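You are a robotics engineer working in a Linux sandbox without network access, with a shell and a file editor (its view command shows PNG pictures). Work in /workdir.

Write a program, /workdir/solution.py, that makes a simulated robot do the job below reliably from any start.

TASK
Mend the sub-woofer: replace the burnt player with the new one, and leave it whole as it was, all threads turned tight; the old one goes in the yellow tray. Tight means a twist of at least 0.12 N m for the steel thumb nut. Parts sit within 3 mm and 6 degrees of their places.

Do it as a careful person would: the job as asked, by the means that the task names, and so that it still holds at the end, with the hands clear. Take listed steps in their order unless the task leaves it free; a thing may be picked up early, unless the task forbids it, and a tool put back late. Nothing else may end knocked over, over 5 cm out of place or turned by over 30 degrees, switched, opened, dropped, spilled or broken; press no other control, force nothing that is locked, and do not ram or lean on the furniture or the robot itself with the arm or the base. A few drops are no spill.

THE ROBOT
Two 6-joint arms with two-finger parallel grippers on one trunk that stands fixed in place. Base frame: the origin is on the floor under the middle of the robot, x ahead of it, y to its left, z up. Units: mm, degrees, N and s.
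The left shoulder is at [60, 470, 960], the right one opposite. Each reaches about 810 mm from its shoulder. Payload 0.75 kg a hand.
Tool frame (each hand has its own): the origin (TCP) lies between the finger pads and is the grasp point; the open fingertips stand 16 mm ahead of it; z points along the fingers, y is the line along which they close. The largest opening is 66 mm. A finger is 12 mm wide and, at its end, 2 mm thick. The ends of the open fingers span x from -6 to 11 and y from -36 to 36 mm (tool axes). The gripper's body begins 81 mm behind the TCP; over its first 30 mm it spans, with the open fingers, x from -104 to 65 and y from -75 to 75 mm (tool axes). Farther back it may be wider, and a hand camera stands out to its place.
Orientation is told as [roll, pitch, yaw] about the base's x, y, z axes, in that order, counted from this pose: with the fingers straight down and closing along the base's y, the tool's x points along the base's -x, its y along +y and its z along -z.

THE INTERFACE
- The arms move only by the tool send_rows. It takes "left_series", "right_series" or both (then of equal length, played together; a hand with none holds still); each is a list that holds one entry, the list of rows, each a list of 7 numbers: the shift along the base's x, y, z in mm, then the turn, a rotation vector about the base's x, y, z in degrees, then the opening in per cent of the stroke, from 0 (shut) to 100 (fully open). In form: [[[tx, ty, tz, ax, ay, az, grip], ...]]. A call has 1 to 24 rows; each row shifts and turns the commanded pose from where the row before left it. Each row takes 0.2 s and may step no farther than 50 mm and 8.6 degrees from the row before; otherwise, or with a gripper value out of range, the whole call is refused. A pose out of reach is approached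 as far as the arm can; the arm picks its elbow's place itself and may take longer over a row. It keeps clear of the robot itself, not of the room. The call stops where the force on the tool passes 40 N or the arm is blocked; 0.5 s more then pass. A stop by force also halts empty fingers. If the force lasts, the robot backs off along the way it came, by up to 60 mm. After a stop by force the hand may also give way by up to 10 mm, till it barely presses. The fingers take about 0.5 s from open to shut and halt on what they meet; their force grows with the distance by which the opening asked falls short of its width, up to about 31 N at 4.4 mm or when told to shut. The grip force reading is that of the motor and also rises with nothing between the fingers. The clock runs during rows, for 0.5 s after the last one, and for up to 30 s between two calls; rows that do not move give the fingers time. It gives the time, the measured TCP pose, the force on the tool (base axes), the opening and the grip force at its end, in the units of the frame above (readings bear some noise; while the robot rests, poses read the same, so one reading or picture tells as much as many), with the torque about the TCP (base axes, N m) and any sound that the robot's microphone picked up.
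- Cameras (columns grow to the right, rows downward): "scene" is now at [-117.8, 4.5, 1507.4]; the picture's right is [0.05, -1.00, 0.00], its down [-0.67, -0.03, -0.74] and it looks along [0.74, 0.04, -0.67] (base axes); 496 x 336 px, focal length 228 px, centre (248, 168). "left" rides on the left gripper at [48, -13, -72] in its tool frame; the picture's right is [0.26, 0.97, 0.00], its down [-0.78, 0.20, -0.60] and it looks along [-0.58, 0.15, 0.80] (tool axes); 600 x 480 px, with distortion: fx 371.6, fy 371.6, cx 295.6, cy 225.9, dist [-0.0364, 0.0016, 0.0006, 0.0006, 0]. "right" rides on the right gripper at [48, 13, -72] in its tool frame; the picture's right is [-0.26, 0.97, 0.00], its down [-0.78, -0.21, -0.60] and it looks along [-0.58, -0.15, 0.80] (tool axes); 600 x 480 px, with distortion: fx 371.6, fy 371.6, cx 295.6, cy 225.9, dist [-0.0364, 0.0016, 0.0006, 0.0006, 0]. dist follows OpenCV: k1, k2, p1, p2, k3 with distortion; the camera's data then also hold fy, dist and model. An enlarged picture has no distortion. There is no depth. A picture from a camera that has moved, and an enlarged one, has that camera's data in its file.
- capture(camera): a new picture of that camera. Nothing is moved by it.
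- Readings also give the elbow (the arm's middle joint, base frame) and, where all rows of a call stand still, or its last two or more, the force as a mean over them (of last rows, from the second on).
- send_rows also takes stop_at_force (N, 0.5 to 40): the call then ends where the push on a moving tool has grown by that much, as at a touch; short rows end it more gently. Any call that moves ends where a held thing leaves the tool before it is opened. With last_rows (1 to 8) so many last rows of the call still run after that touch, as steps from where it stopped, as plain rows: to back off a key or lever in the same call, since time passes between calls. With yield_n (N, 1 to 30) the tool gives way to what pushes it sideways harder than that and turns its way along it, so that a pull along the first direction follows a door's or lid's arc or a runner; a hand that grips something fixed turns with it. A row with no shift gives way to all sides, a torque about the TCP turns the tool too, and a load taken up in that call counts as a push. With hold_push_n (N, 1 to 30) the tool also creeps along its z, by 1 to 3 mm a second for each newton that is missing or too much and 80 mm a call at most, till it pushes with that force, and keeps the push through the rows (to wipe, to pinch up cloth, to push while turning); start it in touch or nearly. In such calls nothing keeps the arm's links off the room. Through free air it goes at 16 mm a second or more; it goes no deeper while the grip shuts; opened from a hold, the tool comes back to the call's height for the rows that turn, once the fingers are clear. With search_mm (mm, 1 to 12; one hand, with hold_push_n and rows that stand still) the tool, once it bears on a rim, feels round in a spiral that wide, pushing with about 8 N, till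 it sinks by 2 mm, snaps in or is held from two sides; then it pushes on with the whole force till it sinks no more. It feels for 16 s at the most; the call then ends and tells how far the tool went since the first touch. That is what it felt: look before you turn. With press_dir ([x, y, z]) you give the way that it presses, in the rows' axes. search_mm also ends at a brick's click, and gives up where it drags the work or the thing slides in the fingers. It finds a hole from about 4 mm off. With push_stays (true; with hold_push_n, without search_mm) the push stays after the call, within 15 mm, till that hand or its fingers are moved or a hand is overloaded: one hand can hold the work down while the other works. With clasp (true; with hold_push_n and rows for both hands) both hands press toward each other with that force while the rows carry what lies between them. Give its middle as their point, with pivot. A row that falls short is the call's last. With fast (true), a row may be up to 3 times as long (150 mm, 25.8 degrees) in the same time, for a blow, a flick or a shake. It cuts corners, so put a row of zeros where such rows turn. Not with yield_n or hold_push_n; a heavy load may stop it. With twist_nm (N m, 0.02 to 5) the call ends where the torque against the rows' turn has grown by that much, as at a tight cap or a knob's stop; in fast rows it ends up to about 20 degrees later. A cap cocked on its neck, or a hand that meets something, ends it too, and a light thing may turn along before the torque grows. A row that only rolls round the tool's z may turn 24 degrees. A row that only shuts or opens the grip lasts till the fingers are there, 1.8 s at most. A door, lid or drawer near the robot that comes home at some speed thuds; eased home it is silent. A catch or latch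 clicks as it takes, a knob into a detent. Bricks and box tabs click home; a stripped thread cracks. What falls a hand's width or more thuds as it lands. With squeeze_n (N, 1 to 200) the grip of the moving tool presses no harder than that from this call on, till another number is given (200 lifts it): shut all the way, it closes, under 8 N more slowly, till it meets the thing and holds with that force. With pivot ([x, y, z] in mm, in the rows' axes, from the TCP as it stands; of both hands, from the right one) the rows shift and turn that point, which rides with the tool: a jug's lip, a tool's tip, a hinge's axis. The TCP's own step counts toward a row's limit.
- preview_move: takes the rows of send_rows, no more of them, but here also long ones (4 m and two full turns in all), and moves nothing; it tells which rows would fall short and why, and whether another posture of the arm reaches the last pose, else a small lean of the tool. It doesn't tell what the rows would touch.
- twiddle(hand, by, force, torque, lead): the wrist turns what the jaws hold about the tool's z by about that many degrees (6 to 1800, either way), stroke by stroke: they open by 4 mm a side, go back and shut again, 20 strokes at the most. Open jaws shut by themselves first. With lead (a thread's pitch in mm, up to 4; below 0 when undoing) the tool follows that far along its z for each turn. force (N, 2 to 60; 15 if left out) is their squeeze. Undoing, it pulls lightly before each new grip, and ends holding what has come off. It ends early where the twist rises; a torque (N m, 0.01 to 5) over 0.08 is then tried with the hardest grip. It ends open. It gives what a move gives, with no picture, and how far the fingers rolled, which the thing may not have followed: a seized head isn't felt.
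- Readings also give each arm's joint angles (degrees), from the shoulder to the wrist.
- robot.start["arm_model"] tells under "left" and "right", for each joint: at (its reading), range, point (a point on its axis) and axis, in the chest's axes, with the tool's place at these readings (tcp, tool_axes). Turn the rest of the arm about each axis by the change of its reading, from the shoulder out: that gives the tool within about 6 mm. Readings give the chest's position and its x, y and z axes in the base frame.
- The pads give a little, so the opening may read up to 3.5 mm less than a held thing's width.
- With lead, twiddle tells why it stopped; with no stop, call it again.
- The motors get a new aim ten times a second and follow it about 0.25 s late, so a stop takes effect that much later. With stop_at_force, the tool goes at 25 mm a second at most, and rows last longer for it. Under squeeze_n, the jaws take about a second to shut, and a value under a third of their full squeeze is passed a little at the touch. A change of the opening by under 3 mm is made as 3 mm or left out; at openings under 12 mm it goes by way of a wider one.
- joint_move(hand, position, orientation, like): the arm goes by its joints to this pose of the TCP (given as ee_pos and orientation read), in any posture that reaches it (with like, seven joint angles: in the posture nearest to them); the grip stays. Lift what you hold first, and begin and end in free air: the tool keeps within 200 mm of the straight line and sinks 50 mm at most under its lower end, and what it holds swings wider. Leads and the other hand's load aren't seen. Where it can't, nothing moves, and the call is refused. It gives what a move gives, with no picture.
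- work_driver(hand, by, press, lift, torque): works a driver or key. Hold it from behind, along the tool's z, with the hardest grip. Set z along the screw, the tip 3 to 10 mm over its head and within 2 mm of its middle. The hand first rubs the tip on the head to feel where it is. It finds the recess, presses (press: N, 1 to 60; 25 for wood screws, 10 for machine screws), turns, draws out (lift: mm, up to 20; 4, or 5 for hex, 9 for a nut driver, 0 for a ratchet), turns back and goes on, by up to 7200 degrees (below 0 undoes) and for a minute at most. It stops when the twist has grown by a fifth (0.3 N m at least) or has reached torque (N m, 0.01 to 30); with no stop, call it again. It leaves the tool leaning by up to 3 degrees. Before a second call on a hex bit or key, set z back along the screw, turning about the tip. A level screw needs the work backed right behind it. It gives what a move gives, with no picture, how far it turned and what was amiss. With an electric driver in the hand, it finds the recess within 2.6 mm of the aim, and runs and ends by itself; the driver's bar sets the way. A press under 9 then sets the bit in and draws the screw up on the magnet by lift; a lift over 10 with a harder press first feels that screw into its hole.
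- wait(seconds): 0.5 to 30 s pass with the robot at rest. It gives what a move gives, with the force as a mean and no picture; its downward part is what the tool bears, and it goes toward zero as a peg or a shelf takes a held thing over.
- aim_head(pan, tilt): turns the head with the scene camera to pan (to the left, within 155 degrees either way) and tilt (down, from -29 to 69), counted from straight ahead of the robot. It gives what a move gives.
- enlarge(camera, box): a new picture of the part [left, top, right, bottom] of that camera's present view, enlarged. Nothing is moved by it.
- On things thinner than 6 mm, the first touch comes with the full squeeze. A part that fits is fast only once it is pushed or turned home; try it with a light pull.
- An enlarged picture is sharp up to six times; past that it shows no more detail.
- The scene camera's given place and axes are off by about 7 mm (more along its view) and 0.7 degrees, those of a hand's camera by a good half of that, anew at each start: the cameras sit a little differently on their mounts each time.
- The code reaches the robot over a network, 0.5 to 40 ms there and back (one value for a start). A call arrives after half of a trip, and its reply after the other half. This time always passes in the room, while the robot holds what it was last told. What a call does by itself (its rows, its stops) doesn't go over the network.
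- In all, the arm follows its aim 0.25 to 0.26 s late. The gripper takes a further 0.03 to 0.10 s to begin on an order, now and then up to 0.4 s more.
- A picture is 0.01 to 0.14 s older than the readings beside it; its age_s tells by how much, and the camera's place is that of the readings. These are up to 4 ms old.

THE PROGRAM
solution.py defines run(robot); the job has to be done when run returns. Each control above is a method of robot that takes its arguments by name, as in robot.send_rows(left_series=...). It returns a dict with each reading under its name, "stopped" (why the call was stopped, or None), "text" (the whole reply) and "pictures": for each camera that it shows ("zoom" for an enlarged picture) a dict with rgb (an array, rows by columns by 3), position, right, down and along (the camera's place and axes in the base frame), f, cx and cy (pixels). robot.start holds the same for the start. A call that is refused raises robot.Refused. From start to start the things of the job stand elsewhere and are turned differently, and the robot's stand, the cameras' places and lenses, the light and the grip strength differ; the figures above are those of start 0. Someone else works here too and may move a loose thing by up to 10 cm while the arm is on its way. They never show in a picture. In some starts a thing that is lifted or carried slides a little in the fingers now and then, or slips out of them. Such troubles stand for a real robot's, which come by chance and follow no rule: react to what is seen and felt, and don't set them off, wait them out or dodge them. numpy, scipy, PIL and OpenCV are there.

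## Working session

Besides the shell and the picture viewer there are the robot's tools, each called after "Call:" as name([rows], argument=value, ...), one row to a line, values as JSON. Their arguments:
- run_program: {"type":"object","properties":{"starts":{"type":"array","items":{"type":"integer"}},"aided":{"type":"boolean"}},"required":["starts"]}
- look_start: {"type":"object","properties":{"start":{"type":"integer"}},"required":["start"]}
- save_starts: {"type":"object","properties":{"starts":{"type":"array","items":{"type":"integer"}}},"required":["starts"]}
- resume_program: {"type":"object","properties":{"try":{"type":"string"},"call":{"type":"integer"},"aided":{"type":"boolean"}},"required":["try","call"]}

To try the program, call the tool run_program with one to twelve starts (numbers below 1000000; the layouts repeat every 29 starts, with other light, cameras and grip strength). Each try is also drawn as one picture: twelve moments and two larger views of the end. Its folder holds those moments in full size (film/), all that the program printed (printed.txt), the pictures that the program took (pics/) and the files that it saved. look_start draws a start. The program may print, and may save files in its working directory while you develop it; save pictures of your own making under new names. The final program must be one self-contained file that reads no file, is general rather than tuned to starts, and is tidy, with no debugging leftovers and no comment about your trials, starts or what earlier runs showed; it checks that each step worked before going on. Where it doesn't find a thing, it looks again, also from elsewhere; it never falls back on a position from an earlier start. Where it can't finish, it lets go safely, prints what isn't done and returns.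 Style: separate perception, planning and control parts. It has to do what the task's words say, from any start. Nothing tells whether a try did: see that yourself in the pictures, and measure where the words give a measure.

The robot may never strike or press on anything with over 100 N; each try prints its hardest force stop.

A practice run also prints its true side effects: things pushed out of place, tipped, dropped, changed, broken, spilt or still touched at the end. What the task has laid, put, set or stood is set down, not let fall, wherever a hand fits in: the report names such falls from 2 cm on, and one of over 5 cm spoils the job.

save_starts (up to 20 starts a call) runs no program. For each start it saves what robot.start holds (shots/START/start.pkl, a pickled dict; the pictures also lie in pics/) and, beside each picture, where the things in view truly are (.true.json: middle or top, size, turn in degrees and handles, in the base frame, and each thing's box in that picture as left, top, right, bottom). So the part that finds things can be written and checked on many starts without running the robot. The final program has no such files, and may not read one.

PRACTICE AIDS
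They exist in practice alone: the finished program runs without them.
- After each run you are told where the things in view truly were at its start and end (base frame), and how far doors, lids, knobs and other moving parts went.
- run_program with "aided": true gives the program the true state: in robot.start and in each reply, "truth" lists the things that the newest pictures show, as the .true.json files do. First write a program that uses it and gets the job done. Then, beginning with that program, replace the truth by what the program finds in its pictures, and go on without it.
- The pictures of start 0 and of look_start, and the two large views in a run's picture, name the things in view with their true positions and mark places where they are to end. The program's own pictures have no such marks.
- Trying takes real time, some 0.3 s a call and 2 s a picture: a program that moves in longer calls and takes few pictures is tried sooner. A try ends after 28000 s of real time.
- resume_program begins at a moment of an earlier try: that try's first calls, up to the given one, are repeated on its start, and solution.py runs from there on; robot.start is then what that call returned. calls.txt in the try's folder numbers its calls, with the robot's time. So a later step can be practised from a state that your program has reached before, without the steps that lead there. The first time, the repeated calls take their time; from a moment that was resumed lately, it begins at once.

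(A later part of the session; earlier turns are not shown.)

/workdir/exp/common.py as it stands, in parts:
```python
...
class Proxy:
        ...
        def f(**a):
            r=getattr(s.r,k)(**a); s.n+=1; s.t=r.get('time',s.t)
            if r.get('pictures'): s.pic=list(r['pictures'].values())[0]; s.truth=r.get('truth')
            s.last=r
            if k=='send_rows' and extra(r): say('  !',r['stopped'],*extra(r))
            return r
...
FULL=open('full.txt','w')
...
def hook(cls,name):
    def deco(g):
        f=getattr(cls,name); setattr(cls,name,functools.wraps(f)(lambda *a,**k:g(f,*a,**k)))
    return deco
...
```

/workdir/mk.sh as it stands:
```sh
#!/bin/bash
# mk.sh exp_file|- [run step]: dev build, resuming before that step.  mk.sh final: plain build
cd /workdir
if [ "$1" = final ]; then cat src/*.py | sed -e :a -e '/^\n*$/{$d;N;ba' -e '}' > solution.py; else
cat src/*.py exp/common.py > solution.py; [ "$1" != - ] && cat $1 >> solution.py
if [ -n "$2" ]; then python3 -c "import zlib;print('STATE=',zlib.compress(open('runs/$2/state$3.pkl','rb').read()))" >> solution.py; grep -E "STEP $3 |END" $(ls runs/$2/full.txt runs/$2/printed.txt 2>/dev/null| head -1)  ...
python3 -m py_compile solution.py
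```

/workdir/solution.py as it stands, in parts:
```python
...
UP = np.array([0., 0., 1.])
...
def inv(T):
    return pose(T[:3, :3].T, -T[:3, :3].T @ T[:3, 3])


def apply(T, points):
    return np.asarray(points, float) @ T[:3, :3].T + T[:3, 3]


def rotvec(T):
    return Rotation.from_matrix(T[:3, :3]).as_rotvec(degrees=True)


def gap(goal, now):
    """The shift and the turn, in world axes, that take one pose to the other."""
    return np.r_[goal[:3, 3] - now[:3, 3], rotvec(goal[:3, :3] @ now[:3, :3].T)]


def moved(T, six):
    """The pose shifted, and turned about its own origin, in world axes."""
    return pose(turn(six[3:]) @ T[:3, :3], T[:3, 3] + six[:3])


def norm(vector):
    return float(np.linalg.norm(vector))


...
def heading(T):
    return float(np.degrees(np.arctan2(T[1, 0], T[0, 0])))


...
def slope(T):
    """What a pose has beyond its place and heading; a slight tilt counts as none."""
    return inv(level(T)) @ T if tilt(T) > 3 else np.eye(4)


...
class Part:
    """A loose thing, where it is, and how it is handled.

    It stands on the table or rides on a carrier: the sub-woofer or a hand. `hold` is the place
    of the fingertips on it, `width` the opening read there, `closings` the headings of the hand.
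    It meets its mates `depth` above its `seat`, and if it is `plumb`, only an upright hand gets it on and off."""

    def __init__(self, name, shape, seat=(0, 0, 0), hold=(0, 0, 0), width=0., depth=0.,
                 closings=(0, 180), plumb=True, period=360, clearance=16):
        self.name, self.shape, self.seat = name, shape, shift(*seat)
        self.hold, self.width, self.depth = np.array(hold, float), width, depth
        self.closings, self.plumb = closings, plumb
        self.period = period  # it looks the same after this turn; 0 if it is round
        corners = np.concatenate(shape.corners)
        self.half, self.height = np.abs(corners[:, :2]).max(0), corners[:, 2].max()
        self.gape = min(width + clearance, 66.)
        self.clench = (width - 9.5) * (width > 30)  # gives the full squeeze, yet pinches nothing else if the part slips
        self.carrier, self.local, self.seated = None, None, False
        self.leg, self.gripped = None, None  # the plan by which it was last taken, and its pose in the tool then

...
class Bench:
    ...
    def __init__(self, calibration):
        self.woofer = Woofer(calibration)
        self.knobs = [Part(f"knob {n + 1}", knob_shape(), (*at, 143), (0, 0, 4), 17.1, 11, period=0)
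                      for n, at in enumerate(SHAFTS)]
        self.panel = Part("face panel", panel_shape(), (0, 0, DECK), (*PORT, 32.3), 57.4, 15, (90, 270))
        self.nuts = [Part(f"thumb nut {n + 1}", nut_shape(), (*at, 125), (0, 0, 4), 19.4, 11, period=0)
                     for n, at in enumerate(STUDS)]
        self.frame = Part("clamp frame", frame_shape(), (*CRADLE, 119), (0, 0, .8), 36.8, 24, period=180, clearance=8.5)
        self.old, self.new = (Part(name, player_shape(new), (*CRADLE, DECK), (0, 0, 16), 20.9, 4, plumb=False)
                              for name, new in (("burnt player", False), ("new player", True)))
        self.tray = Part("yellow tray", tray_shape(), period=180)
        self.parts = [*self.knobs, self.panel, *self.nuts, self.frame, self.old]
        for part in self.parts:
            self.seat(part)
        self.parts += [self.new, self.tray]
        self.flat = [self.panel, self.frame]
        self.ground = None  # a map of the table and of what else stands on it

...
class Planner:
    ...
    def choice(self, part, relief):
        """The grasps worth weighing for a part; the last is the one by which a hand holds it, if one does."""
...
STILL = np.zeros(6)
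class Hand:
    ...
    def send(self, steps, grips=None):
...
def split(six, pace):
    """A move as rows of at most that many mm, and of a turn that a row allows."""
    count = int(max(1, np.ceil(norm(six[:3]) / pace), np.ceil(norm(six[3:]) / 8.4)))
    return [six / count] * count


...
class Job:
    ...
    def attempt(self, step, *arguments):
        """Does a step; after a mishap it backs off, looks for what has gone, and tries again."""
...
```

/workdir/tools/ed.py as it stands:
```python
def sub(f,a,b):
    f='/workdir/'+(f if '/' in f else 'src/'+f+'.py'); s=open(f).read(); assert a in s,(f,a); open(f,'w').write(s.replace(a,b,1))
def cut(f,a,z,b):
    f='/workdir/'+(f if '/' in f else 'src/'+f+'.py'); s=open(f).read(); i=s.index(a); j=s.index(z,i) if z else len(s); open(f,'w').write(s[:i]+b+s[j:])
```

View /workdir/view/a.jpg

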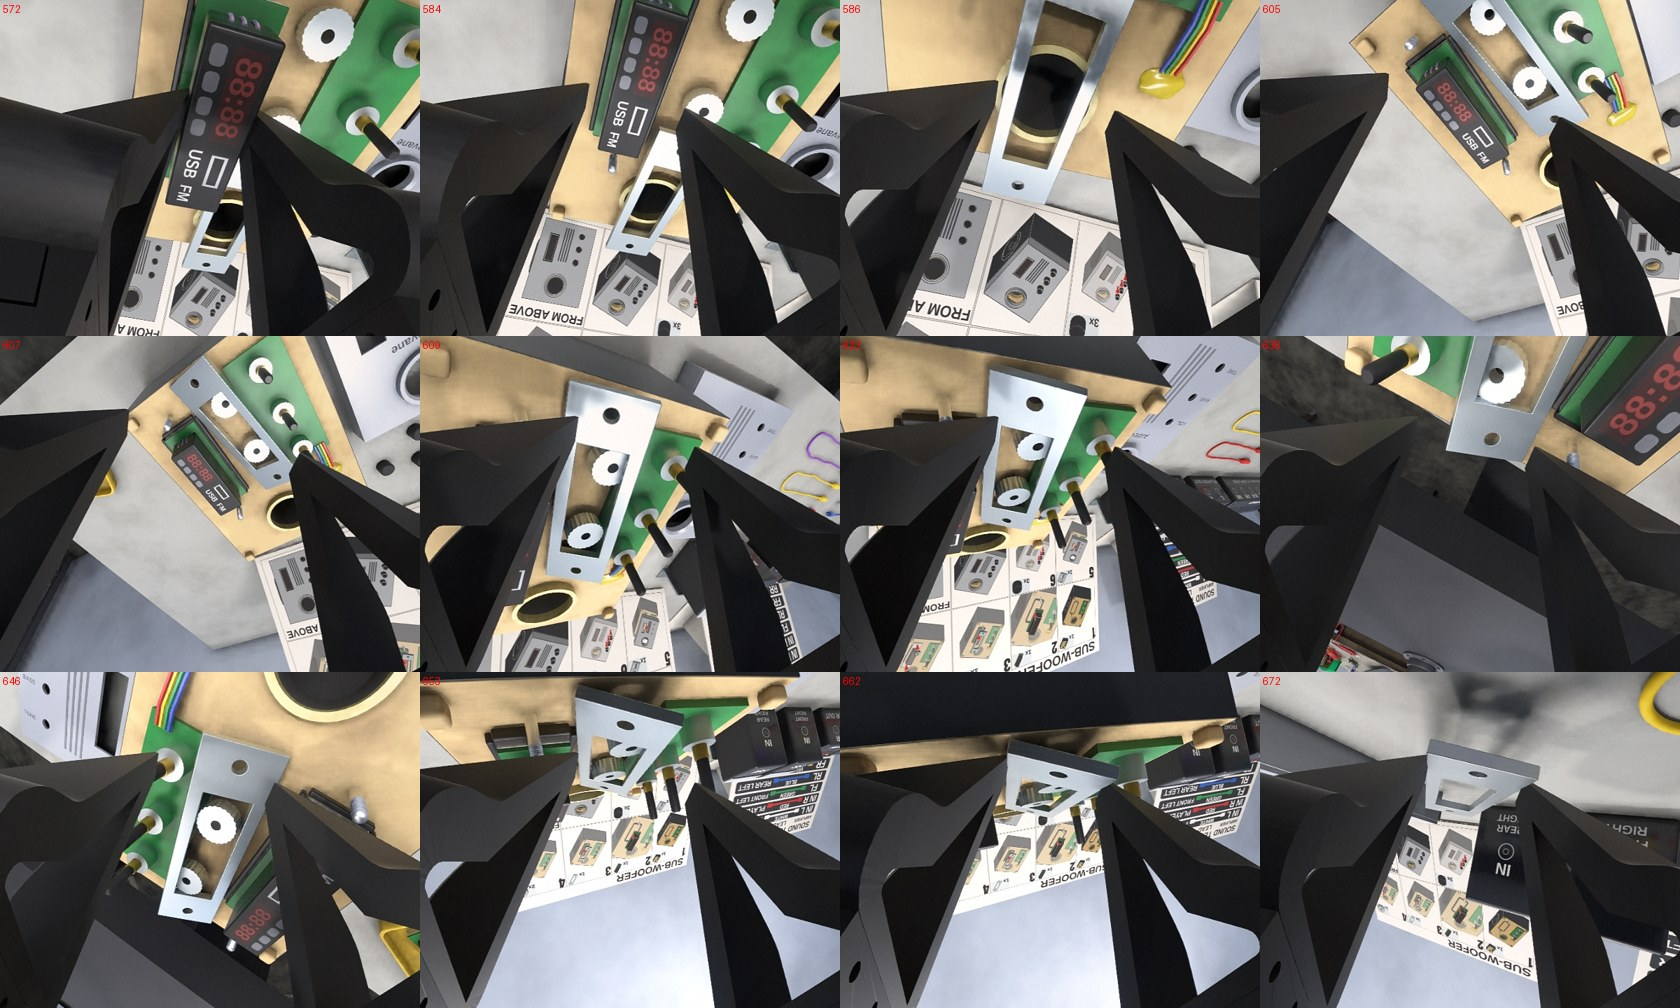

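```bash
cd /workdir && for r in runs/05[2-9]* runs/06*; do f=$r/full.txt; [ -f $f ] || f=$r/printed.txt; grep -h -i -E "left the tool" $f | cut -c1-90 | sed "s|^|$(basename $r) |" ; done | head -20; cat exp/common.py; cat exp/drop.py; cat exp/s.py
```

```text
053_start85  540  927   ! stopped in row 4 (left hand): the held thing left the tool; the commanded po
053_start90  584  993   ! stopped in row 2 (left hand): the held thing left the tool; the commanded po
054_start108  245  364   ! stopped in row 19 (left hand): the held thing left the tool; the commanded p
054_start108  411  773   ! stopped in row 5 (left hand): the held thing left the tool; the commanded po
054_start92  270  388   ! stopped in row 11 (left hand): the held thing left the tool; the commanded p
054_start97 1023 1649   ! stopped in row 16 (left hand): the held thing left the tool; the commanded p
061_start2015  255  352   ! stopped in row 8 (left hand): the held thing left the tool; the commanded po
063_start3023  586  798   ! stopped in row 24 (left hand): the held thing left the tool; the commanded p
063_start3028  345  498   ! stopped in row 4 (left hand): the held thing left the tool; the commanded po
063_start3029  338  473   ! stopped in row 4 (left hand): the held thing left the tool; the commanded po
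063_start3034   76  132   ! stopped in row 2 (left hand): the held thing left the tool; the commanded po
063_start3034   76  132   ** MISHAP stopped in row 2 (left hand): the held thing left the tool; the comm
065_start4024 Trying again: stopped in row 2 (left hand): the held thing left the tool; the commanded po
# ---------------------------------------------------------------- development harness
import sys, pickle, functools, traceback
np.set_printoptions(precision=1, suppress=True, linewidth=200)
LOG=[]; CTX=[]; STATE=None; STOP=99; CALLS0=0
def extra(r): return [l for l in r['text'].split('\n') if not l.startswith(('left_','right_','left joints','right joints','time','chest','head ','stops so far'))]
class Proxy:
    def __init__(s,r,n=0): s.r=r; s.n=n; s.t=0; s.start=r.start; s.Refused=r.Refused; s.truth=None; s.rows=open('rows.txt','w')
    def __getattr__(s,k):
        def f(**a):
            r=getattr(s.r,k)(**a); s.n+=1; s.t=r.get('time',s.t)
            if r.get('pictures'): s.pic=list(r['pictures'].values())[0]; s.truth=r.get('truth')
            s.last=r
            if k=='send_rows' and extra(r): say('  !',r['stopped'],*extra(r))
            return r
        return f
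    def __reduce__(s): return (get_proxy,())
def get_proxy(): return PX
FULL=open('full.txt','w')
def say(*a):
    print('%4d %4.0f'%(PX.n,PX.t),*a,file=FULL,flush=True)
    if LOUD or '**' in str(a[0]) or a[0]=='END': print(PX.n,'s'+CTX[-1],*a)
LOUD=False; Shape.bores=[]
def tru(*names):
    for t in PX.truth or []:
        if 'centre' in t and any(n in t['name'] for n in names): say('    true',t['name'],t['centre'],t.get('yaw'),t.get('tilt'),t.get('foot_top_z'))
def hook(cls,name):
    def deco(g):
        f=getattr(cls,name); setattr(cls,name,functools.wraps(f)(lambda *a,**k:g(f,*a,**k)))
    return deco
def tipbox(h): return apply(inv(h.calibration.box())@h.pose,(0,0,16))
def keep(view,tag):
    p=dict(PX.pic); p['rgb']=cv2.imencode('.png',view.rgb)[1]
    view.log=dict(tag=CTX[-1]+':'+tag,n=PX.n,pic=p,pose=view.pose,screens=list(view.screens),truth=PX.truth,fits=[]); LOG.append(view.log); return view
@hook(Eyes,'through')
def _(f,s,h,of_load=False):
    v=keep(f(s,h,of_load),'load' if of_load else h.side); v.log.update(tool=h.pose,mount=s.calibration.mount(h.side),box=s.calibration.box(),opening=h.opening); return v
@hook(Eyes,'scene')
def _(f,s,*a): return keep(f(s,*a),'scene')
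_refine=refine; BEST=[]
def refine(view,shape,*a,**k):
    f=_refine(view,shape,*a,**k); BEST.append((f.merit,f,view,shape)); return f
def best():
    m,f,v,sh=max(BEST,key=lambda b:b[0]); v.log['fits'].append((sh,f.T)); return 'm%.2f n%d'%(m,f.count)
@hook(Eyes,'sight')
def _(f,s,h,*a):
    BEST.clear(); b=s.calibration.box()
    try: return f(s,h,*a)
    finally:
        t=best(); d=gap(s.calibration.box(),b)[[0,1,2,5]]
        if norm(d)>2.5 and CTX[-1]!='0' or float(t[1:5])<.58: say('  sight',t,d)
_bs=best_standing; SC=[0]
def best_standing(view,shape,*a,**k):
    r=_bs(view,shape,*a,**k); SC[0]=r[0]
    if r[1] is not None: view.log['fits'].append((shape,inv(view.pose)@r[1]))
    return r
@hook(Eyes,'accept')
def _(f,s,v,p,*a,**k):
    b=p.pose; r=f(s,v,p,*a,**k); say('  see',p.name,'%.2f'%SC[0],r and (p.pose[:3,3] if b is None else gap(p.pose,b)[[0,1,2,5]]),*(['tilt',rotvec(slope(p.pose))[:2],'box',apply(inv(s.bench.woofer.pose),p.pose[:3,3])] if r and (tilt(p.pose)>7 or len(a)>2 and a[1]==10) else [])); return r
@hook(Eyes,'check_load')
def _(f,s,h,p,held,**k):
    BEST.clear(); r=f(s,h,p,held,**k); say('  load',best(),gap(r@shift(*p.hold),held@shift(*p.hold)),'w',h.opening); return r
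@hook(Hand,'send')
def _(f,h,steps,*a,**k):
    try: return f(h,steps,*a,**k)
    finally: print(PX.n,PX.t,h.side[0],len(steps),np.sum(steps,0),'tip',tipbox(h),'F',h.force,'Tz %.2f'%h.twist,'w',h.opening,'lag',gap(h.aim,h.read)-h.free_lag,*extra(PX.last),file=PX.rows,flush=True); h.fmin=min(getattr(h,'fmin',0),h.force[2])
@hook(Hand,'sink')
def _(f,h,g,*a,**k): r=f(h,g,*a,**k); say('  sink left %.1f'%r,'xy',h.miss(g)[:2],'F',h.force); return r
@hook(Hand,'pull')
def _(f,h,*a): h.fmin=0; r=f(h,*a); say('  pull',a,r,'Fmin',h.fmin,'w',h.opening) if h.grip<80 or h.fmin<-7 else None; return r
@hook(Hand,'press')
def _(f,h,*a): z=h.pose[2,3]; r=f(h,*a); say('  press',r,'F',h.force,'dz %.1f'%(h.pose[2,3]-z),'strain %.0f'%h.strain); return r
TW=[]
@hook(Hand,'wind')
def _(f,h,*a): n=PX.n; r=f(h,*a); TW.append('%.0f%s'%(100*r,'|'*(a[1]>9))); return r
@hook(Skills,'tighten')
def _(f,*a):
    TW.clear()
    try: return f(*a)
    finally: say('  twists',*TW)
@hook(Mishap,'__init__')
def _(f,s,*a): f(s,*a); say('  no room' if isinstance(s,NoRoom) else '  ** MISHAP',*a,[x.name for x in traceback.extract_stack() if x.name not in('<lambda>','_','__init__')][-3:])
@hook(Skills,'grasp')
def _(f,s,h,p,*a):
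    f(s,h,p,*a)
    if GRASP_PICS: v=s.eyes.through(h); v.log.update(tag='grasp '+p.name,part=p.pose)
GRASP_PICS=False
@hook(Hand,'settle')
def _(f,h,g,*a):
    n=PX.n; f(h,g,*a)
    if PX.n-n>3: say('  settle',PX.n-n,h.miss(g),gap(g,h.pose)[3:],'slack %.0f'%h.arm.slack(h.read))
@hook(Planner,'leg')
def _(f,s,p,*a):
    g=f(s,p,*a)
    if not p.plumb or not g.last or g.makeshift: say('  leg',g.side,'stance',rotvec(g.stance),'lean',round(180-tilt(g.grasp)),g.makeshift,g.target[:2,3],round(heading(g.target)),g.last)
    return g
class Pk(pickle.Pickler):
    def persistent_id(s,o):
        if isinstance(o,Proxy): return 'PX'
        if isinstance(o,type) and globals().get(o.__name__) is o and o.__module__==Proxy.__module__: return o.__name__
class Un(pickle.Unpickler):
    def persistent_load(s,i): return globals()[i]
def save(o,name):
    with open(name,'wb') as f: Pk(f).dump(o)
def after(job): pass
def run(robot):
    global PX
    import io, zlib
    PX=Proxy(robot); first=0
    if STATE:
        job,first,PX.n=Un(io.BytesIO(zlib.decompress(STATE))).load()
        for h in job.hands.values():
            if h.side+'_ee_pos' in robot.start: h.note(robot.start)
        job.planner.shunned=[]; job.bench.flat=[job.bench.panel,job.bench.frame]
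        fresh=Bench(job.eyes.calibration)
        for a,b in zip([job.bench.woofer]+job.bench.parts,[fresh.woofer]+fresh.parts):
            a.__dict__={**b.__dict__,**{k:v for k,v in a.__dict__.items() if k in('carrier','local','seated')}}
    else: job=Job(PX)
    try:
        for k,(name,f,a) in enumerate(job.steps()):
            if k<first: continue
            if k>=STOP: break
            CTX.append(str(k)); say('STEP',k,name)
            job.attempt(f,*a) if hasattr(job,'attempt') else f(*a)
            save((job,k+1,PX.n),'state%d.pkl'%(k+1))
        CTX.append('x'); say('END'); after(job)
    except Exception: print(''.join(traceback.format_exc().splitlines(True)[-1 if isinstance(sys.exc_info()[1],Mishap) else -7:]))
    finally: save(LOG,'log.pkl')
ATTEMPTS=6
RNG=np.random.default_rng(); DROPS={k for k in ('8','11') if RNG.random()<.4}
@hook(Hand,'come_down')
def _(f,h,way,aim):
    k=CTX[-1]
    if h.load and k in DROPS and len(way)>4:
        DROPS.remove(k); c=[i for i in range(len(way)-1) if norm(gap(way[i+1],way[i])[:2])>8] or [0]
        i=RNG.choice(c); h.follow(way[:i+1]+[moved(way[i],RNG.random()*gap(way[i+1],way[i]))],0)
        say('** DROP',h.load.name,apply(inv(h.calibration.box()),h.load.pose[:3,3])); h.send([STILL]*5,[min(100,(h.opening+6)/.66)]*2+[0.]*3)
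    return f(h,way,aim)
@hook(Eyes,'find_again')
def _(f,s,p):
    try: f(s,p)
    finally:
        t=[t for t in PX.truth or [] if p.name[-5:] in t['name'] and 'centre' in t]; B=inv(s.bench.woofer.pose)
        if p in s.bench.flat: say('** found',apply(B@p.pose,p.height/2*UP).round(),rotvec(slope(p.pose))[:2].round(),round(heading(B@p.pose)),'true',*[(apply(B,t['centre']).round(),t.get('tilt')) for t in t])
ATTEMPTS=5
@hook(Job,'check_seat')
def _(f,s,h,p):
    g=s.bench.off_seat
    def spy(*a): r=g(*a); say('  seat',p.name,r); return r
    s.bench.off_seat=spy
    try: f(s,h,p)
    finally: del s.bench.off_seat
```

```bash
cd /workdir && python3 - <<'E'
exec(open('tools/ed.py').read())
sub('d_world',"        self.clench = (width - 9.5) * (width > 30)  # gives the full squeeze, yet pinches nothing else if the part slips\n","        self.clench = clench\n")
sub('d_world',"period=360, clearance=16):","period=360, clearance=16, clench=0.):")
sub('d_world','''only an upright hand gets it on and off."""''','''only an upright hand gets it on and off.
    The fingers shut no farther than `clench`, so that they pinch nothing else if it slips."""''')
sub('d_world',"36.8, 24, period=180, clearance=8.5)","36.8, 24, period=180,\n                          clearance=8.5, clench=27)")
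E
cat > exp/fd.py <<'E'
STOP=8; RNG=np.random.default_rng(); ARMED=[]; TRIES=[]
_print=print
def print(*a,**k):
    if 'file' not in k and str(a[0]).startswith('Trying again'): TRIES.append(a[0][14:].replace('the clamp frame','F').replace('is not where it was expected','lost').replace('something is in the way of the left hand','way').rstrip('.'))
    else: _print(*a,**k)
def after(job):
    for n in range(3):
        for tag,step,args in (('8',job.remove_frame,()),('11',job.insert,(job.bench.frame,))):
            CTX.append(tag); say('STEP cycle',tag); ARMED[:]=[1]; TRIES.clear()
            try: job.attempt(step,*args)
            finally: _print(PX.n,'s'+tag,*TRIES,sep='|')
    _print('cycles done')
@hook(Hand,'come_down')
def _(f,h,way,aim):
    if h.load and ARMED and len(way)>4:
        ARMED.clear(); c=[i for i in range(len(way)-1) if norm(gap(way[i+1],way[i])[:2])>8] or [0]
        i=RNG.choice(c) if RNG.random()<.7 else RNG.choice(len(way)-1); u=RNG.random()
        aims=[h.aim]+list(way[:i+1])+[moved(way[i],u*gap(way[i+1],way[i]))]; steps=[s for a,b in zip(aims,aims[1:]) for s in split(gap(b,a),48)]
        g=h.grip; say('DROP'); h.send(steps[:-3],[g]*len(steps[:-3])) if len(steps)>19 else None
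        steps=steps[-3:] if len(steps)>19 else steps
        o=min(100,(h.opening+5)/.66); h.send(steps+[STILL]*4,[g]*(len(steps)-1)+[o]*2+[g]*3)
    return f(h,way,aim)
@hook(Eyes,'find_again')
def _(f,s,p):
    try: f(s,p)
    finally:
        t=[t for t in PX.truth or [] if p.name[-5:] in t['name'] and 'centre' in t]; B=inv(s.bench.woofer.pose)
        if p in s.bench.flat: say('found',apply(B@p.pose,p.height/2*UP).round(),rotvec(slope(p.pose))[:2].round(),round(heading(B@p.pose)),'true',*[(apply(B,t['centre']).round(),t.get('tilt')) for t in t])
_run=run
def run(robot):
    _run(robot); raise SystemExit('dev')
_say=say
def say(*a):
    if 'MISHAP' in str(a[0]): print('%4d %4.0f'%(PX.n,PX.t),*a,file=FULL,flush=True)
    else: _say(*a)
E
./mk.sh exp/fd.py
```

```text
(no output)
```

Call:
run_program(starts=[4031,4033,4036,4038,4040,4043,4045,4047,4049,4051,4054,4057], aided=true)

```text
start 4031: the program crashed; ended at 1134 s after 673 calls; force stops 0; side effects: sub cabinet was pushed out of place; sub clamp is still touched; sub dead is still touched; picture: runs/066_start4031/film.png
truly, at the start (base frame, mm): new player middle [597.0, -63.0, 756.0], turned 128.0 degrees; sub-woofer face panel middle [495.0, 100.0, 870.0], turned -90.0 degrees; burnt player middle [465.0, 62.0, 866.0], turned -90.0 degrees; yellow tray top [383.0, -103.0, 744.0], turned 105.0 degrees; purple jack plug middle [330.0, 764.0, 746.0], turned -180.0 degrees; yellow jack plug middle [365.0, 763.0, 746.0], turned -178.0 degrees; yellow tray middle [383.0, -103.0, 751.0], turned 105.0 degrees; yellow jack plug middle [400.0, 763.0, 746.0], turned -1.0 degrees; yellow audio lead middle [383.0, 652.0, 742.0]; red jack plug middle [437.0, 763.0, 746.0], turned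 -180.0 degrees; red jack plug middle [473.0, 763.0, 746.0], turned -1.0 degrees; red audio lead middle [455.0, 665.0, 743.0]; small sub-woofer middle [495.0, 100.0, 817.0], turned -90.0 degrees; test player middle [575.0, 683.0, 777.0], turned -90.0 degrees; test amplifier middle [575.0, 888.0, 777.0], turned -90.0 degrees; front right speaker middle [575.0, 570.0, 792.0], turned -90.0 degrees
truly, at the end (base frame, mm): new player middle [597.0, -63.0, 756.0], turned 128.0 degrees; clamp frame middle [488.0, 166.0, 869.0], turned -88.0 degrees; steel thumb nut middle [354.0, 165.0, 856.0], turned -54.0 degrees; steel thumb nut middle [407.0, 166.0, 856.0], turned -114.0 degrees; sub-woofer face panel middle [393.0, 369.0, 760.0], turned 2.0 degrees; black control knob middle [323.0, -8.0, 747.0], turned -179.0 degrees; burnt player middle [397.0, 122.0, 867.0], turned -88.0 degrees; yellow tray top [383.0, -103.0, 744.0], turned 105.0 degrees; small sub-woofer middle [425.0, 162.0, 817.0], turned -88.0 degrees; yellow tray middle [383.0, -103.0, 751.0], turned 105.0 degrees; sub-woofer leaflet middle [759.0, 217.0, 873.0], turned -98.0 degrees; rear right speaker middle [575.0, 475.0, 792.0], turned -90.0 degrees; front right speaker middle [575.0, 570.0, 792.0], turned -90.0 degrees
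406 sx END
480|s8|F lost|F lost
571|s11|F lost|way
673|s8|F lost|way|way|way|way|the place for F is not free|the place for F is not free
<run_path>.Mishap: the place for the clamp frame is not free

dev

start 4033: the program crashed; ended at 870 s after 459 calls; force stops 0; side effects: sub cabinet was pushed out of place; picture: runs/066_start4033/film.png
truly, at the start (base frame, mm): new player middle [457.0, -60.0, 756.0], turned -125.0 degrees; sub-woofer face panel middle [495.0, 100.0, 870.0], turned -90.0 degrees; black control knob middle [419.0, 138.0, 890.0], turned -90.0 degrees; black control knob middle [455.0, 138.0, 890.0], turned -90.0 degrees; black control knob middle [491.0, 138.0, 890.0], turned -90.0 degrees; burnt player middle [465.0, 62.0, 866.0], turned -90.0 degrees; yellow tray top [342.0, -100.0, 744.0], turned -79.0 degrees; yellow tray middle [342.0, -100.0, 751.0], turned -79.0 degrees; small sub-woofer middle [495.0, 100.0, 817.0], turned -90.0 degrees
truly, at the end (base frame, mm): new player middle [457.0, -60.0, 756.0], turned -125.0 degrees; clamp frame middle [426.0, 129.0, 869.0], turned -105.0 degrees; steel thumb nut middle [356.0, 153.0, 856.0], turned -49.0 degrees; steel thumb nut middle [409.0, 152.0, 856.0], turned -108.0 degrees; sub-woofer face panel middle [405.0, 330.0, 760.0], turned -90.0 degrees; burnt player middle [399.0, 108.0, 866.0], turned -90.0 degrees; yellow tray top [342.0, -100.0, 744.0], turned -79.0 degrees; yellow tray middle [342.0, -100.0, 751.0], turned -79.0 degrees; small sub-woofer middle [429.0, 147.0, 817.0], turned -90.0 degrees; yellow audio lead middle [382.0, 653.0, 742.0]; rear right speaker middle [575.0, 475.0, 792.0], turned -90.0 degrees
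367 sx END
459|s8|F lost|F lost|F lost|F lost|no way was found to move F|no way was found to move F|no way was found to move F
<run_path>.NoRoom: no way was found to move the clamp frame

dev

start 4036: the program crashed; ended at 1262 s after 784 calls; force stops 0; side effects: sub cabinet was pushed out of place; picture: runs/066_start4036/film.png
truly, at the start (base frame, mm): new player middle [528.0, -114.0, 756.0], turned 152.0 degrees; clamp frame middle [415.0, 12.0, 861.0], turned -90.0 degrees; sub-woofer face panel middle [445.0, 50.0, 870.0], turned -90.0 degrees; black control knob middle [369.0, 88.0, 890.0], turned -90.0 degrees; black control knob middle [405.0, 88.0, 890.0], turned -90.0 degrees; black control knob middle [441.0, 88.0, 890.0], turned -90.0 degrees; burnt player middle [415.0, 12.0, 866.0], turned -90.0 degrees; yellow tray top [383.0, -112.0, 744.0], turned -4.0 degrees; small sub-woofer middle [445.0, 50.0, 817.0], turned -90.0 degrees; yellow tray middle [383.0, -112.0, 751.0], turned -4.0 degrees; rear right speaker middle [525.0, 425.0, 792.0], turned -90.0 degrees
truly, at the end (base frame, mm): new player middle [528.0, -114.0, 756.0], turned 152.0 degrees; clamp frame middle [359.0, 78.0, 861.0], turned -87.0 degrees; steel thumb nut middle [318.0, 118.0, 856.0], turned -55.0 degrees; steel thumb nut middle [369.0, 120.0, 856.0], turned -90.0 degrees; sub-woofer face panel middle [345.0, 319.0, 760.0], turned 2.0 degrees; black control knob middle [345.0, 470.0, 747.0], turned -148.0 degrees; burnt player middle [360.0, 77.0, 866.0], turned -87.0 degrees; yellow tray top [383.0, -112.0, 744.0], turned -4.0 degrees; small sub-woofer middle [388.0, 116.0, 817.0], turned -87.0 degrees; yellow tray middle [383.0,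 -112.0, 751.0], turned -4.0 degrees; rear right speaker middle [525.0, 425.0, 792.0], turned -90.0 degrees; sub-woofer leaflet middle [753.0, 235.0, 873.0], turned -94.0 degrees
393 sx END
485|s8|F lost|way|the place for F is not free|F lost
540|s11|F lost
592|s8|F lost
648|s11|F lost
703|s8|F lost
784|s11|F lost
cycles done
dev

start 4038: the program crashed; ended at 1054 s after 603 calls; force stops 0; side effects: none; picture: runs/066_start4038/film.png
truly, at the start (base frame, mm): new player middle [362.0, -96.0, 756.0], turned -117.0 degrees; clamp frame middle [365.0, 112.0, 861.0], turned -90.0 degrees; steel thumb nut middle [418.0, 112.0, 871.0], turned -90.0 degrees; sub-woofer face panel middle [395.0, 150.0, 870.0], turned -90.0 degrees; black control knob middle [355.0, 188.0, 890.0], turned -90.0 degrees; black control knob middle [391.0, 188.0, 890.0], turned -90.0 degrees; burnt player middle [365.0, 112.0, 866.0], turned -90.0 degrees; yellow tray top [332.0, 7.0, 744.0], turned -9.0 degrees; yellow tray middle [332.0, 7.0, 751.0], turned -9.0 degrees; small sub-woofer middle [395.0, 150.0, 817.0], turned -90.0 degrees; rear right speaker middle [475.0, 525.0, 792.0], turned -90.0 degrees; sub-woofer leaflet middle [684.0, 343.0, 873.0], turned -86.0 degrees
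truly, at the end (base frame, mm): new player middle [362.0, -96.0, 756.0], turned -117.0 degrees; clamp frame middle [363.0, 139.0, 869.0], turned 80.0 degrees; sub-woofer face panel middle [381.0, 331.0, 760.0], turned -90.0 degrees; burnt player middle [370.0, 111.0, 866.0], turned -90.0 degrees; yellow tray top [332.0, 7.0, 744.0], turned -9.0 degrees; small sub-woofer middle [400.0, 150.0, 817.0], turned -90.0 degrees; yellow tray middle [332.0, 7.0, 751.0], turned -9.0 degrees; sub-woofer leaflet middle [684.0, 343.0, 873.0], turned -86.0 degrees
424 sx END
473|s8|F lost
531|s11|F lost
603|s8|F lost|a move fell short|a move fell short|the sub-woofer lost|a move fell short|a move fell short|a move fell short
<run_path>.Mishap: a move fell short

dev

start 4040: the program crashed; ended at 1082 s after 631 calls; force stops 0; side effects: sub cabinet was pushed out of place; picture: runs/066_start4040/film.png
truly, at the start (base frame, mm): new player middle [481.0, -124.0, 756.0], turned -123.0 degrees; clamp frame middle [465.0, 62.0, 861.0], turned -90.0 degrees; sub-woofer face panel middle [495.0, 100.0, 870.0], turned -90.0 degrees; black control knob middle [419.0, 138.0, 890.0], turned -90.0 degrees; black control knob middle [455.0, 138.0, 890.0], turned -90.0 degrees; black control knob middle [491.0, 138.0, 890.0], turned -90.0 degrees; burnt player middle [465.0, 62.0, 866.0], turned -90.0 degrees; yellow tray top [335.0, -75.0, 744.0], turned -99.0 degrees; yellow tray middle [335.0, -75.0, 751.0], turned -99.0 degrees; small sub-woofer middle [495.0, 100.0, 817.0], turned -90.0 degrees
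truly, at the end (base frame, mm): new player middle [481.0, -124.0, 756.0], turned -123.0 degrees; clamp frame middle [426.0, 131.0, 873.0], turned -100.0 degrees; steel thumb nut middle [358.0, 158.0, 856.0], turned -50.0 degrees; steel thumb nut middle [410.0, 157.0, 856.0], turned -91.0 degrees; sub-woofer face panel middle [386.0, 333.0, 760.0], turned -88.0 degrees; burnt player middle [401.0, 115.0, 866.0], turned -88.0 degrees; yellow tray top [335.0, -75.0, 744.0], turned -99.0 degrees; small sub-woofer middle [429.0, 155.0, 817.0], turned -88.0 degrees; yellow tray middle [335.0, -75.0, 751.0], turned -99.0 degrees; sub-woofer leaflet middle [770.0, 239.0, 873.0], turned -91.0 degrees; rear right speaker middle [575.0, 475.0, 792.0], turned -90.0 degrees
433 sx END
490|s8|F lost
543|s11|F lost
631|s8|F lost|way|way|F lost|F lost|way|F lost
<run_path>.Lost: the clamp frame is not where it was expected

dev

start 4043: the program crashed; ended at 945 s after 523 calls; force stops 0; side effects: none; picture: runs/066_start4043/film.png
truly, at the start (base frame, mm): new player middle [308.0, 212.0, 756.0], turned 142.0 degrees; clamp frame middle [365.0, 12.0, 861.0], turned -90.0 degrees; sub-woofer face panel middle [395.0, 50.0, 870.0], turned -90.0 degrees; black control knob middle [319.0, 88.0, 890.0], turned -90.0 degrees; black control knob middle [355.0, 88.0, 890.0], turned -90.0 degrees; black control knob middle [391.0, 88.0, 890.0], turned -90.0 degrees; burnt player middle [365.0, 12.0, 866.0], turned -90.0 degrees; yellow tray top [373.0, -155.0, 744.0], turned -142.0 degrees; small sub-woofer middle [395.0, 50.0, 817.0], turned -90.0 degrees; yellow tray middle [373.0, -155.0, 751.0], turned -142.0 degrees; rear right speaker middle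 [475.0, 425.0, 792.0], turned -90.0 degrees; sub-woofer leaflet middle [687.0, 248.0, 873.0], turned -95.0 degrees; front right speaker middle [475.0, 520.0, 792.0], turned -90.0 degrees
truly, at the end (base frame, mm): new player middle [300.0, 459.0, 756.0], turned -91.0 degrees; clamp frame middle [337.0, 52.0, 869.0], turned -159.0 degrees; steel thumb nut middle [286.0, 64.0, 856.0], turned -60.0 degrees; steel thumb nut middle [336.0, 69.0, 856.0], turned -104.0 degrees; sub-woofer face panel middle [368.0, 245.0, 760.0], turned -85.0 degrees; burnt player middle [330.0, 27.0, 866.0], turned -85.0 degrees; yellow tray top [373.0, -155.0, 744.0], turned -142.0 degrees; yellow tray middle [373.0, -155.0, 751.0], turned -142.0 degrees; rear right speaker middle [475.0, 425.0, 792.0], turned -90.0 degrees; front right speaker middle [475.0, 520.0, 792.0], turned -90.0 degrees; yellow audio lead middle [283.0, 602.0, 742.0]; small sub-woofer middle [356.0, 68.0, 817.0], turned -85.0 degrees; red audio lead middle [355.0, 615.0, 743.0]; test player middle [475.0, 633.0, 777.0], turned -90.0 degrees; yellow jack plug middle [265.0, 713.0, 746.0], turned -178.0 degrees; purple jack plug middle [230.0, 714.0, 746.0], turned -180.0 degrees
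463 sx END
523|s8|F lost|F lost|no way was found to move F|no way was found to move F|no way was found to move F|no way was found to move F|no way was found to move F
<run_path>.NoRoom: no way was found to move the clamp frame

dev

start 4045: the program crashed; ended at 877 s after 481 calls; force stops 0; side effects: sub cabinet was pushed out of place; picture: runs/066_start4045/film.png
truly, at the start (base frame, mm): new player middle [524.0, -43.0, 756.0], turned -144.0 degrees; sub-woofer face panel middle [545.0, 150.0, 870.0], turned -90.0 degrees; black control knob middle [469.0, 188.0, 890.0], turned -90.0 degrees; black control knob middle [505.0, 188.0, 890.0], turned -90.0 degrees; black control knob middle [541.0, 188.0, 890.0], turned -90.0 degrees; burnt player middle [515.0, 112.0, 866.0], turned -90.0 degrees; yellow tray top [382.0, -22.0, 744.0], turned 85.0 degrees; yellow tray middle [382.0, -22.0, 751.0], turned 85.0 degrees; small sub-woofer middle [545.0, 150.0, 817.0], turned -90.0 degrees
truly, at the end (base frame, mm): new player middle [524.0, -43.0, 756.0], turned -144.0 degrees; clamp frame middle [487.0, 185.0, 874.0], turned 62.0 degrees; steel thumb nut middle [404.0, 200.0, 856.0], turned -59.0 degrees; steel thumb nut middle [453.0, 206.0, 856.0], turned -88.0 degrees; sub-woofer face panel middle [453.0, 437.0, 760.0], turned 6.0 degrees; black control knob middle [348.0, 363.0, 747.0], turned -25.0 degrees; burnt player middle [447.0, 162.0, 866.0], turned -85.0 degrees; yellow tray top [382.0, -22.0, 744.0], turned 85.0 degrees; small sub-woofer middle [473.0, 203.0, 817.0], turned -85.0 degrees
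358 sx END
413|s8|F lost
481|s11|F lost|F lost|no way was found to move F|no way was found to move F|no way was found to move F|no way was found to move F|no way was found to move F
<run_path>.NoRoom: no way was found to move the clamp frame

dev

start 4047: the program crashed; ended at 1378 s after 875 calls; force stops 0; side effects: sub cabinet was pushed out of place; picture: runs/066_start4047/film.png
truly, at the start (base frame, mm): new player middle [442.0, -141.0, 756.0], turned -19.0 degrees; sub-woofer face panel middle [445.0, 50.0, 870.0], turned -90.0 degrees; black control knob middle [369.0, 88.0, 890.0], turned -90.0 degrees; black control knob middle [405.0, 88.0, 890.0], turned -90.0 degrees; black control knob middle [441.0, 88.0, 890.0], turned -90.0 degrees; burnt player middle [415.0, 12.0, 866.0], turned -90.0 degrees; yellow tray top [304.0, -154.0, 744.0], turned -79.0 degrees; yellow tray middle [304.0, -154.0, 751.0], turned -79.0 degrees; small sub-woofer middle [445.0, 50.0, 817.0], turned -90.0 degrees; rear right speaker middle [525.0, 425.0, 792.0], turned -90.0 degrees; sub-woofer leaflet middle [703.0, 163.0, 873.0], turned -85.0 degrees
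truly, at the end (base frame, mm): new player middle [442.0, -141.0, 756.0], turned -19.0 degrees; clamp frame middle [357.0, 64.0, 861.0], turned -86.0 degrees; steel thumb nut middle [314.0, 104.0, 856.0], turned -54.0 degrees; steel thumb nut middle [364.0, 107.0, 856.0], turned -112.0 degrees; sub-woofer face panel middle [337.0, 323.0, 760.0], turned 3.0 degrees; burnt player middle [358.0, 63.0, 866.0], turned -86.0 degrees; yellow tray top [304.0, -154.0, 744.0], turned -79.0 degrees; small sub-woofer middle [385.0, 103.0, 817.0], turned -86.0 degrees; yellow tray middle [304.0, -154.0, 751.0], turned -79.0 degrees; sub-woofer leaflet middle [703.0, 163.0, 873.0], turned -85.0 degrees; rear right speaker middle [525.0, 425.0, 792.0], turned -90.0 degrees
391 sx END
443|s8|F lost
497|s11|F lost
554|s8|F lost
608|s11|F lost
680|s8|F lost|way|way
875|s11|F lost|F does not sit in its place|F does not come off|F does not come off|F does not sit in its place
cycles done
dev

start 4049: the program crashed; ended at 1407 s after 830 calls; force stops 0; side effects: sub cabinet was pushed out of place; picture: runs/066_start4049/film.png
truly, at the start (base frame, mm): new player middle [550.0, -161.0, 756.0], turned -137.0 degrees; sub-woofer face panel middle [445.0, 0.0, 870.0], turned -90.0 degrees; black control knob middle [369.0, 38.0, 890.0], turned -90.0 degrees; black control knob middle [405.0, 38.0, 890.0], turned -90.0 degrees; black control knob middle [441.0, 38.0, 890.0], turned -90.0 degrees; burnt player middle [415.0, -38.0, 866.0], turned -90.0 degrees; yellow tray top [340.0, -204.0, 744.0], turned -88.0 degrees; small sub-woofer middle [445.0, 0.0, 817.0], turned -90.0 degrees; yellow tray middle [340.0, -204.0, 751.0], turned -88.0 degrees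; rear right speaker middle [525.0, 375.0, 792.0], turned -90.0 degrees; sub-woofer leaflet middle [735.0, 138.0, 873.0], turned -86.0 degrees
truly, at the end (base frame, mm): new player middle [550.0, -161.0, 756.0], turned -137.0 degrees; clamp frame middle [375.0, 57.0, 872.0], turned 88.0 degrees; steel thumb nut middle [297.0, 66.0, 856.0], turned -50.0 degrees; steel thumb nut middle [345.0, 77.0, 856.0], turned 173.0 degrees; sub-woofer face panel middle [365.0, 291.0, 760.0], turned 10.0 degrees; burnt player middle [344.0, 32.0, 866.0], turned -80.0 degrees; yellow tray top [340.0, -204.0, 744.0], turned -88.0 degrees; yellow audio lead middle [333.0, 552.0, 742.0]; red audio lead middle [405.0, 565.0, 743.0]; front right speaker middle [525.0, 470.0, 792.0], turned -90.0 degrees; rear right speaker middle [525.0, 375.0, 792.0], turned -90.0 degrees; purple jack plug middle [280.0, 664.0, 746.0], turned -180.0 degrees; yellow tray middle [340.0, -204.0, 751.0], turned -88.0 degrees; yellow jack plug middle [315.0, 663.0, 746.0], turned -178.0 degrees; yellow jack plug middle [350.0, 663.0, 746.0], turned -1.0 degrees; test player middle [525.0, 583.0, 777.0], turned -90.0 degrees
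454 sx END
508|s8|F lost
567|s11|F lost
626|s8|F lost|way
716|s11|F lost|a move fell short|a move fell short
767|s8|F lost
830|s11|F lost|no way was found to move F|no way was found to move F|no way was found to move F|no way was found to move F|no way was found to move F|no way was found to move F
<run_path>.NoRoom: no way was found to move the clamp frame

dev

start 4051: the program crashed; ended at 828 s after 449 calls; force stops 0; side effects: sub cabinet was pushed out of place; picture: runs/066_start4051/film.png
truly, at the start (base frame, mm): new player middle [482.0, -47.0, 756.0], turned 79.0 degrees; sub-woofer face panel middle [495.0, 100.0, 870.0], turned -90.0 degrees; black control knob middle [419.0, 138.0, 890.0], turned -90.0 degrees; black control knob middle [455.0, 138.0, 890.0], turned -90.0 degrees; black control knob middle [491.0, 138.0, 890.0], turned -90.0 degrees; burnt player middle [465.0, 62.0, 866.0], turned -90.0 degrees; yellow tray top [354.0, -91.0, 744.0], turned -111.0 degrees; yellow tray middle [354.0, -91.0, 751.0], turned -111.0 degrees; small sub-woofer middle [495.0, 100.0, 817.0], turned -90.0 degrees
truly, at the end (base frame, mm): new player middle [482.0, -47.0, 756.0], turned 79.0 degrees; clamp frame middle [428.0, 31.0, 742.0], turned -90.0 degrees; steel thumb nut middle [360.0, 162.0, 856.0], turned -57.0 degrees; steel thumb nut middle [409.0, 165.0, 856.0], turned -118.0 degrees; sub-woofer face panel middle [394.0, 379.0, 760.0], turned 3.0 degrees; black control knob middle [530.0, 336.0, 747.0], turned -148.0 degrees; black control knob middle [578.0, 334.0, 747.0], turned -114.0 degrees; black control knob middle [383.0, 529.0, 747.0], turned -86.0 degrees; burnt player middle [403.0, 123.0, 866.0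], turned -86.0 degrees; yellow tray top [354.0, -91.0, 744.0], turned -111.0 degrees; small sub-woofer middle [430.0, 164.0, 817.0], turned -86.0 degrees; yellow tray middle [354.0, -91.0, 751.0], turned -111.0 degrees
404 sx END
435|s8|F lost
449|s11|no way was found to move F|no way was found to move F|no way was found to move F|no way was found to move F|no way was found to move F|no way was found to move F|no way was found to move F
<run_path>.NoRoom: no way was found to move the clamp frame

dev

start 4054: the program crashed; ended at 1250 s after 796 calls; force stops 0; side effects: sub cabinet was pushed out of place; picture: runs/066_start4054/film.png
truly, at the start (base frame, mm): new player middle [522.0, -99.0, 756.0], turned 114.0 degrees; sub-woofer face panel middle [495.0, 100.0, 870.0], turned -90.0 degrees; black control knob middle [419.0, 138.0, 890.0], turned -90.0 degrees; black control knob middle [455.0, 138.0, 890.0], turned -90.0 degrees; black control knob middle [491.0, 138.0, 890.0], turned -90.0 degrees; burnt player middle [465.0, 62.0, 866.0], turned -90.0 degrees; yellow tray top [342.0, -104.0, 744.0], turned -67.0 degrees; yellow tray middle [342.0, -104.0, 751.0], turned -67.0 degrees; small sub-woofer middle [495.0, 100.0, 817.0], turned -90.0 degrees
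truly, at the end (base frame, mm): new player middle [522.0, -99.0, 756.0], turned 114.0 degrees; clamp frame middle [404.0, 115.0, 861.0], turned -91.0 degrees; steel thumb nut middle [365.0, 158.0, 856.0], turned -52.0 degrees; steel thumb nut middle [414.0, 159.0, 856.0], turned -106.0 degrees; sub-woofer face panel middle [373.0, 360.0, 760.0], turned 1.0 degrees; black control knob middle [492.0, 343.0, 747.0], turned -89.0 degrees; burnt player middle [405.0, 115.0, 866.0], turned -91.0 degrees; yellow tray top [342.0, -104.0, 744.0], turned -67.0 degrees; small sub-woofer middle [435.0, 154.0, 817.0], turned -91.0 degrees; yellow tray middle [342.0, -104.0, 751.0], turned -67.0 degrees; sub-woofer leaflet middle [754.0, 338.0, 873.0], turned -97.0 degrees; rear right speaker middle [575.0, 475.0, 792.0], turned -90.0 degrees
451 sx END
483|s8
536|s11|F lost
584|s8|F lost
665|s11|F lost
715|s8|F lost
796|s11|F lost
cycles done
dev

start 4057: the program crashed; ended at 937 s after 490 calls; force stops 0; side effects: sub cabinet was pushed out of place; picture: runs/066_start4057/film.png
truly, at the start (base frame, mm): new player middle [520.0, -79.0, 756.0], turned 116.0 degrees; sub-woofer face panel middle [495.0, 100.0, 870.0], turned -90.0 degrees; black control knob middle [419.0, 138.0, 890.0], turned -90.0 degrees; black control knob middle [455.0, 138.0, 890.0], turned -90.0 degrees; black control knob middle [491.0, 138.0, 890.0], turned -90.0 degrees; burnt player middle [465.0, 62.0, 866.0], turned -90.0 degrees; yellow tray top [316.0, -6.0, 744.0], turned -99.0 degrees; small sub-woofer middle [495.0, 100.0, 817.0], turned -90.0 degrees; yellow tray middle [316.0, -6.0, 751.0], turned -99.0 degrees
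truly, at the end (base frame, mm): new player middle [520.0, -79.0, 756.0], turned 116.0 degrees; clamp frame middle [451.0, 142.0, 875.0], turned 98.0 degrees; steel thumb nut middle [367.0, 159.0, 856.0], turned -57.0 degrees; steel thumb nut middle [417.0, 163.0, 856.0], turned -112.0 degrees; sub-woofer face panel middle [386.0, 333.0, 760.0], turned -87.0 degrees; burnt player middle [410.0, 120.0, 866.0], turned -87.0 degrees; yellow tray top [316.0, -6.0, 744.0], turned -99.0 degrees; small sub-woofer middle [437.0, 160.0, 817.0], turned -87.0 degrees; sub-woofer leaflet middle [821.0, 207.0, 873.0], turned -89.0 degrees; yellow tray middle [316.0, -6.0, 751.0], turned -99.0 degrees
349 sx END
398|s8|F lost
490|s11|F lost|F lost|the sub-woofer lost|the sub-woofer lost|the sub-woofer lost|the sub-woofer lost|the sub-woofer lost
<run_path>.Lost: the sub-woofer is not where it was expected

dev
```

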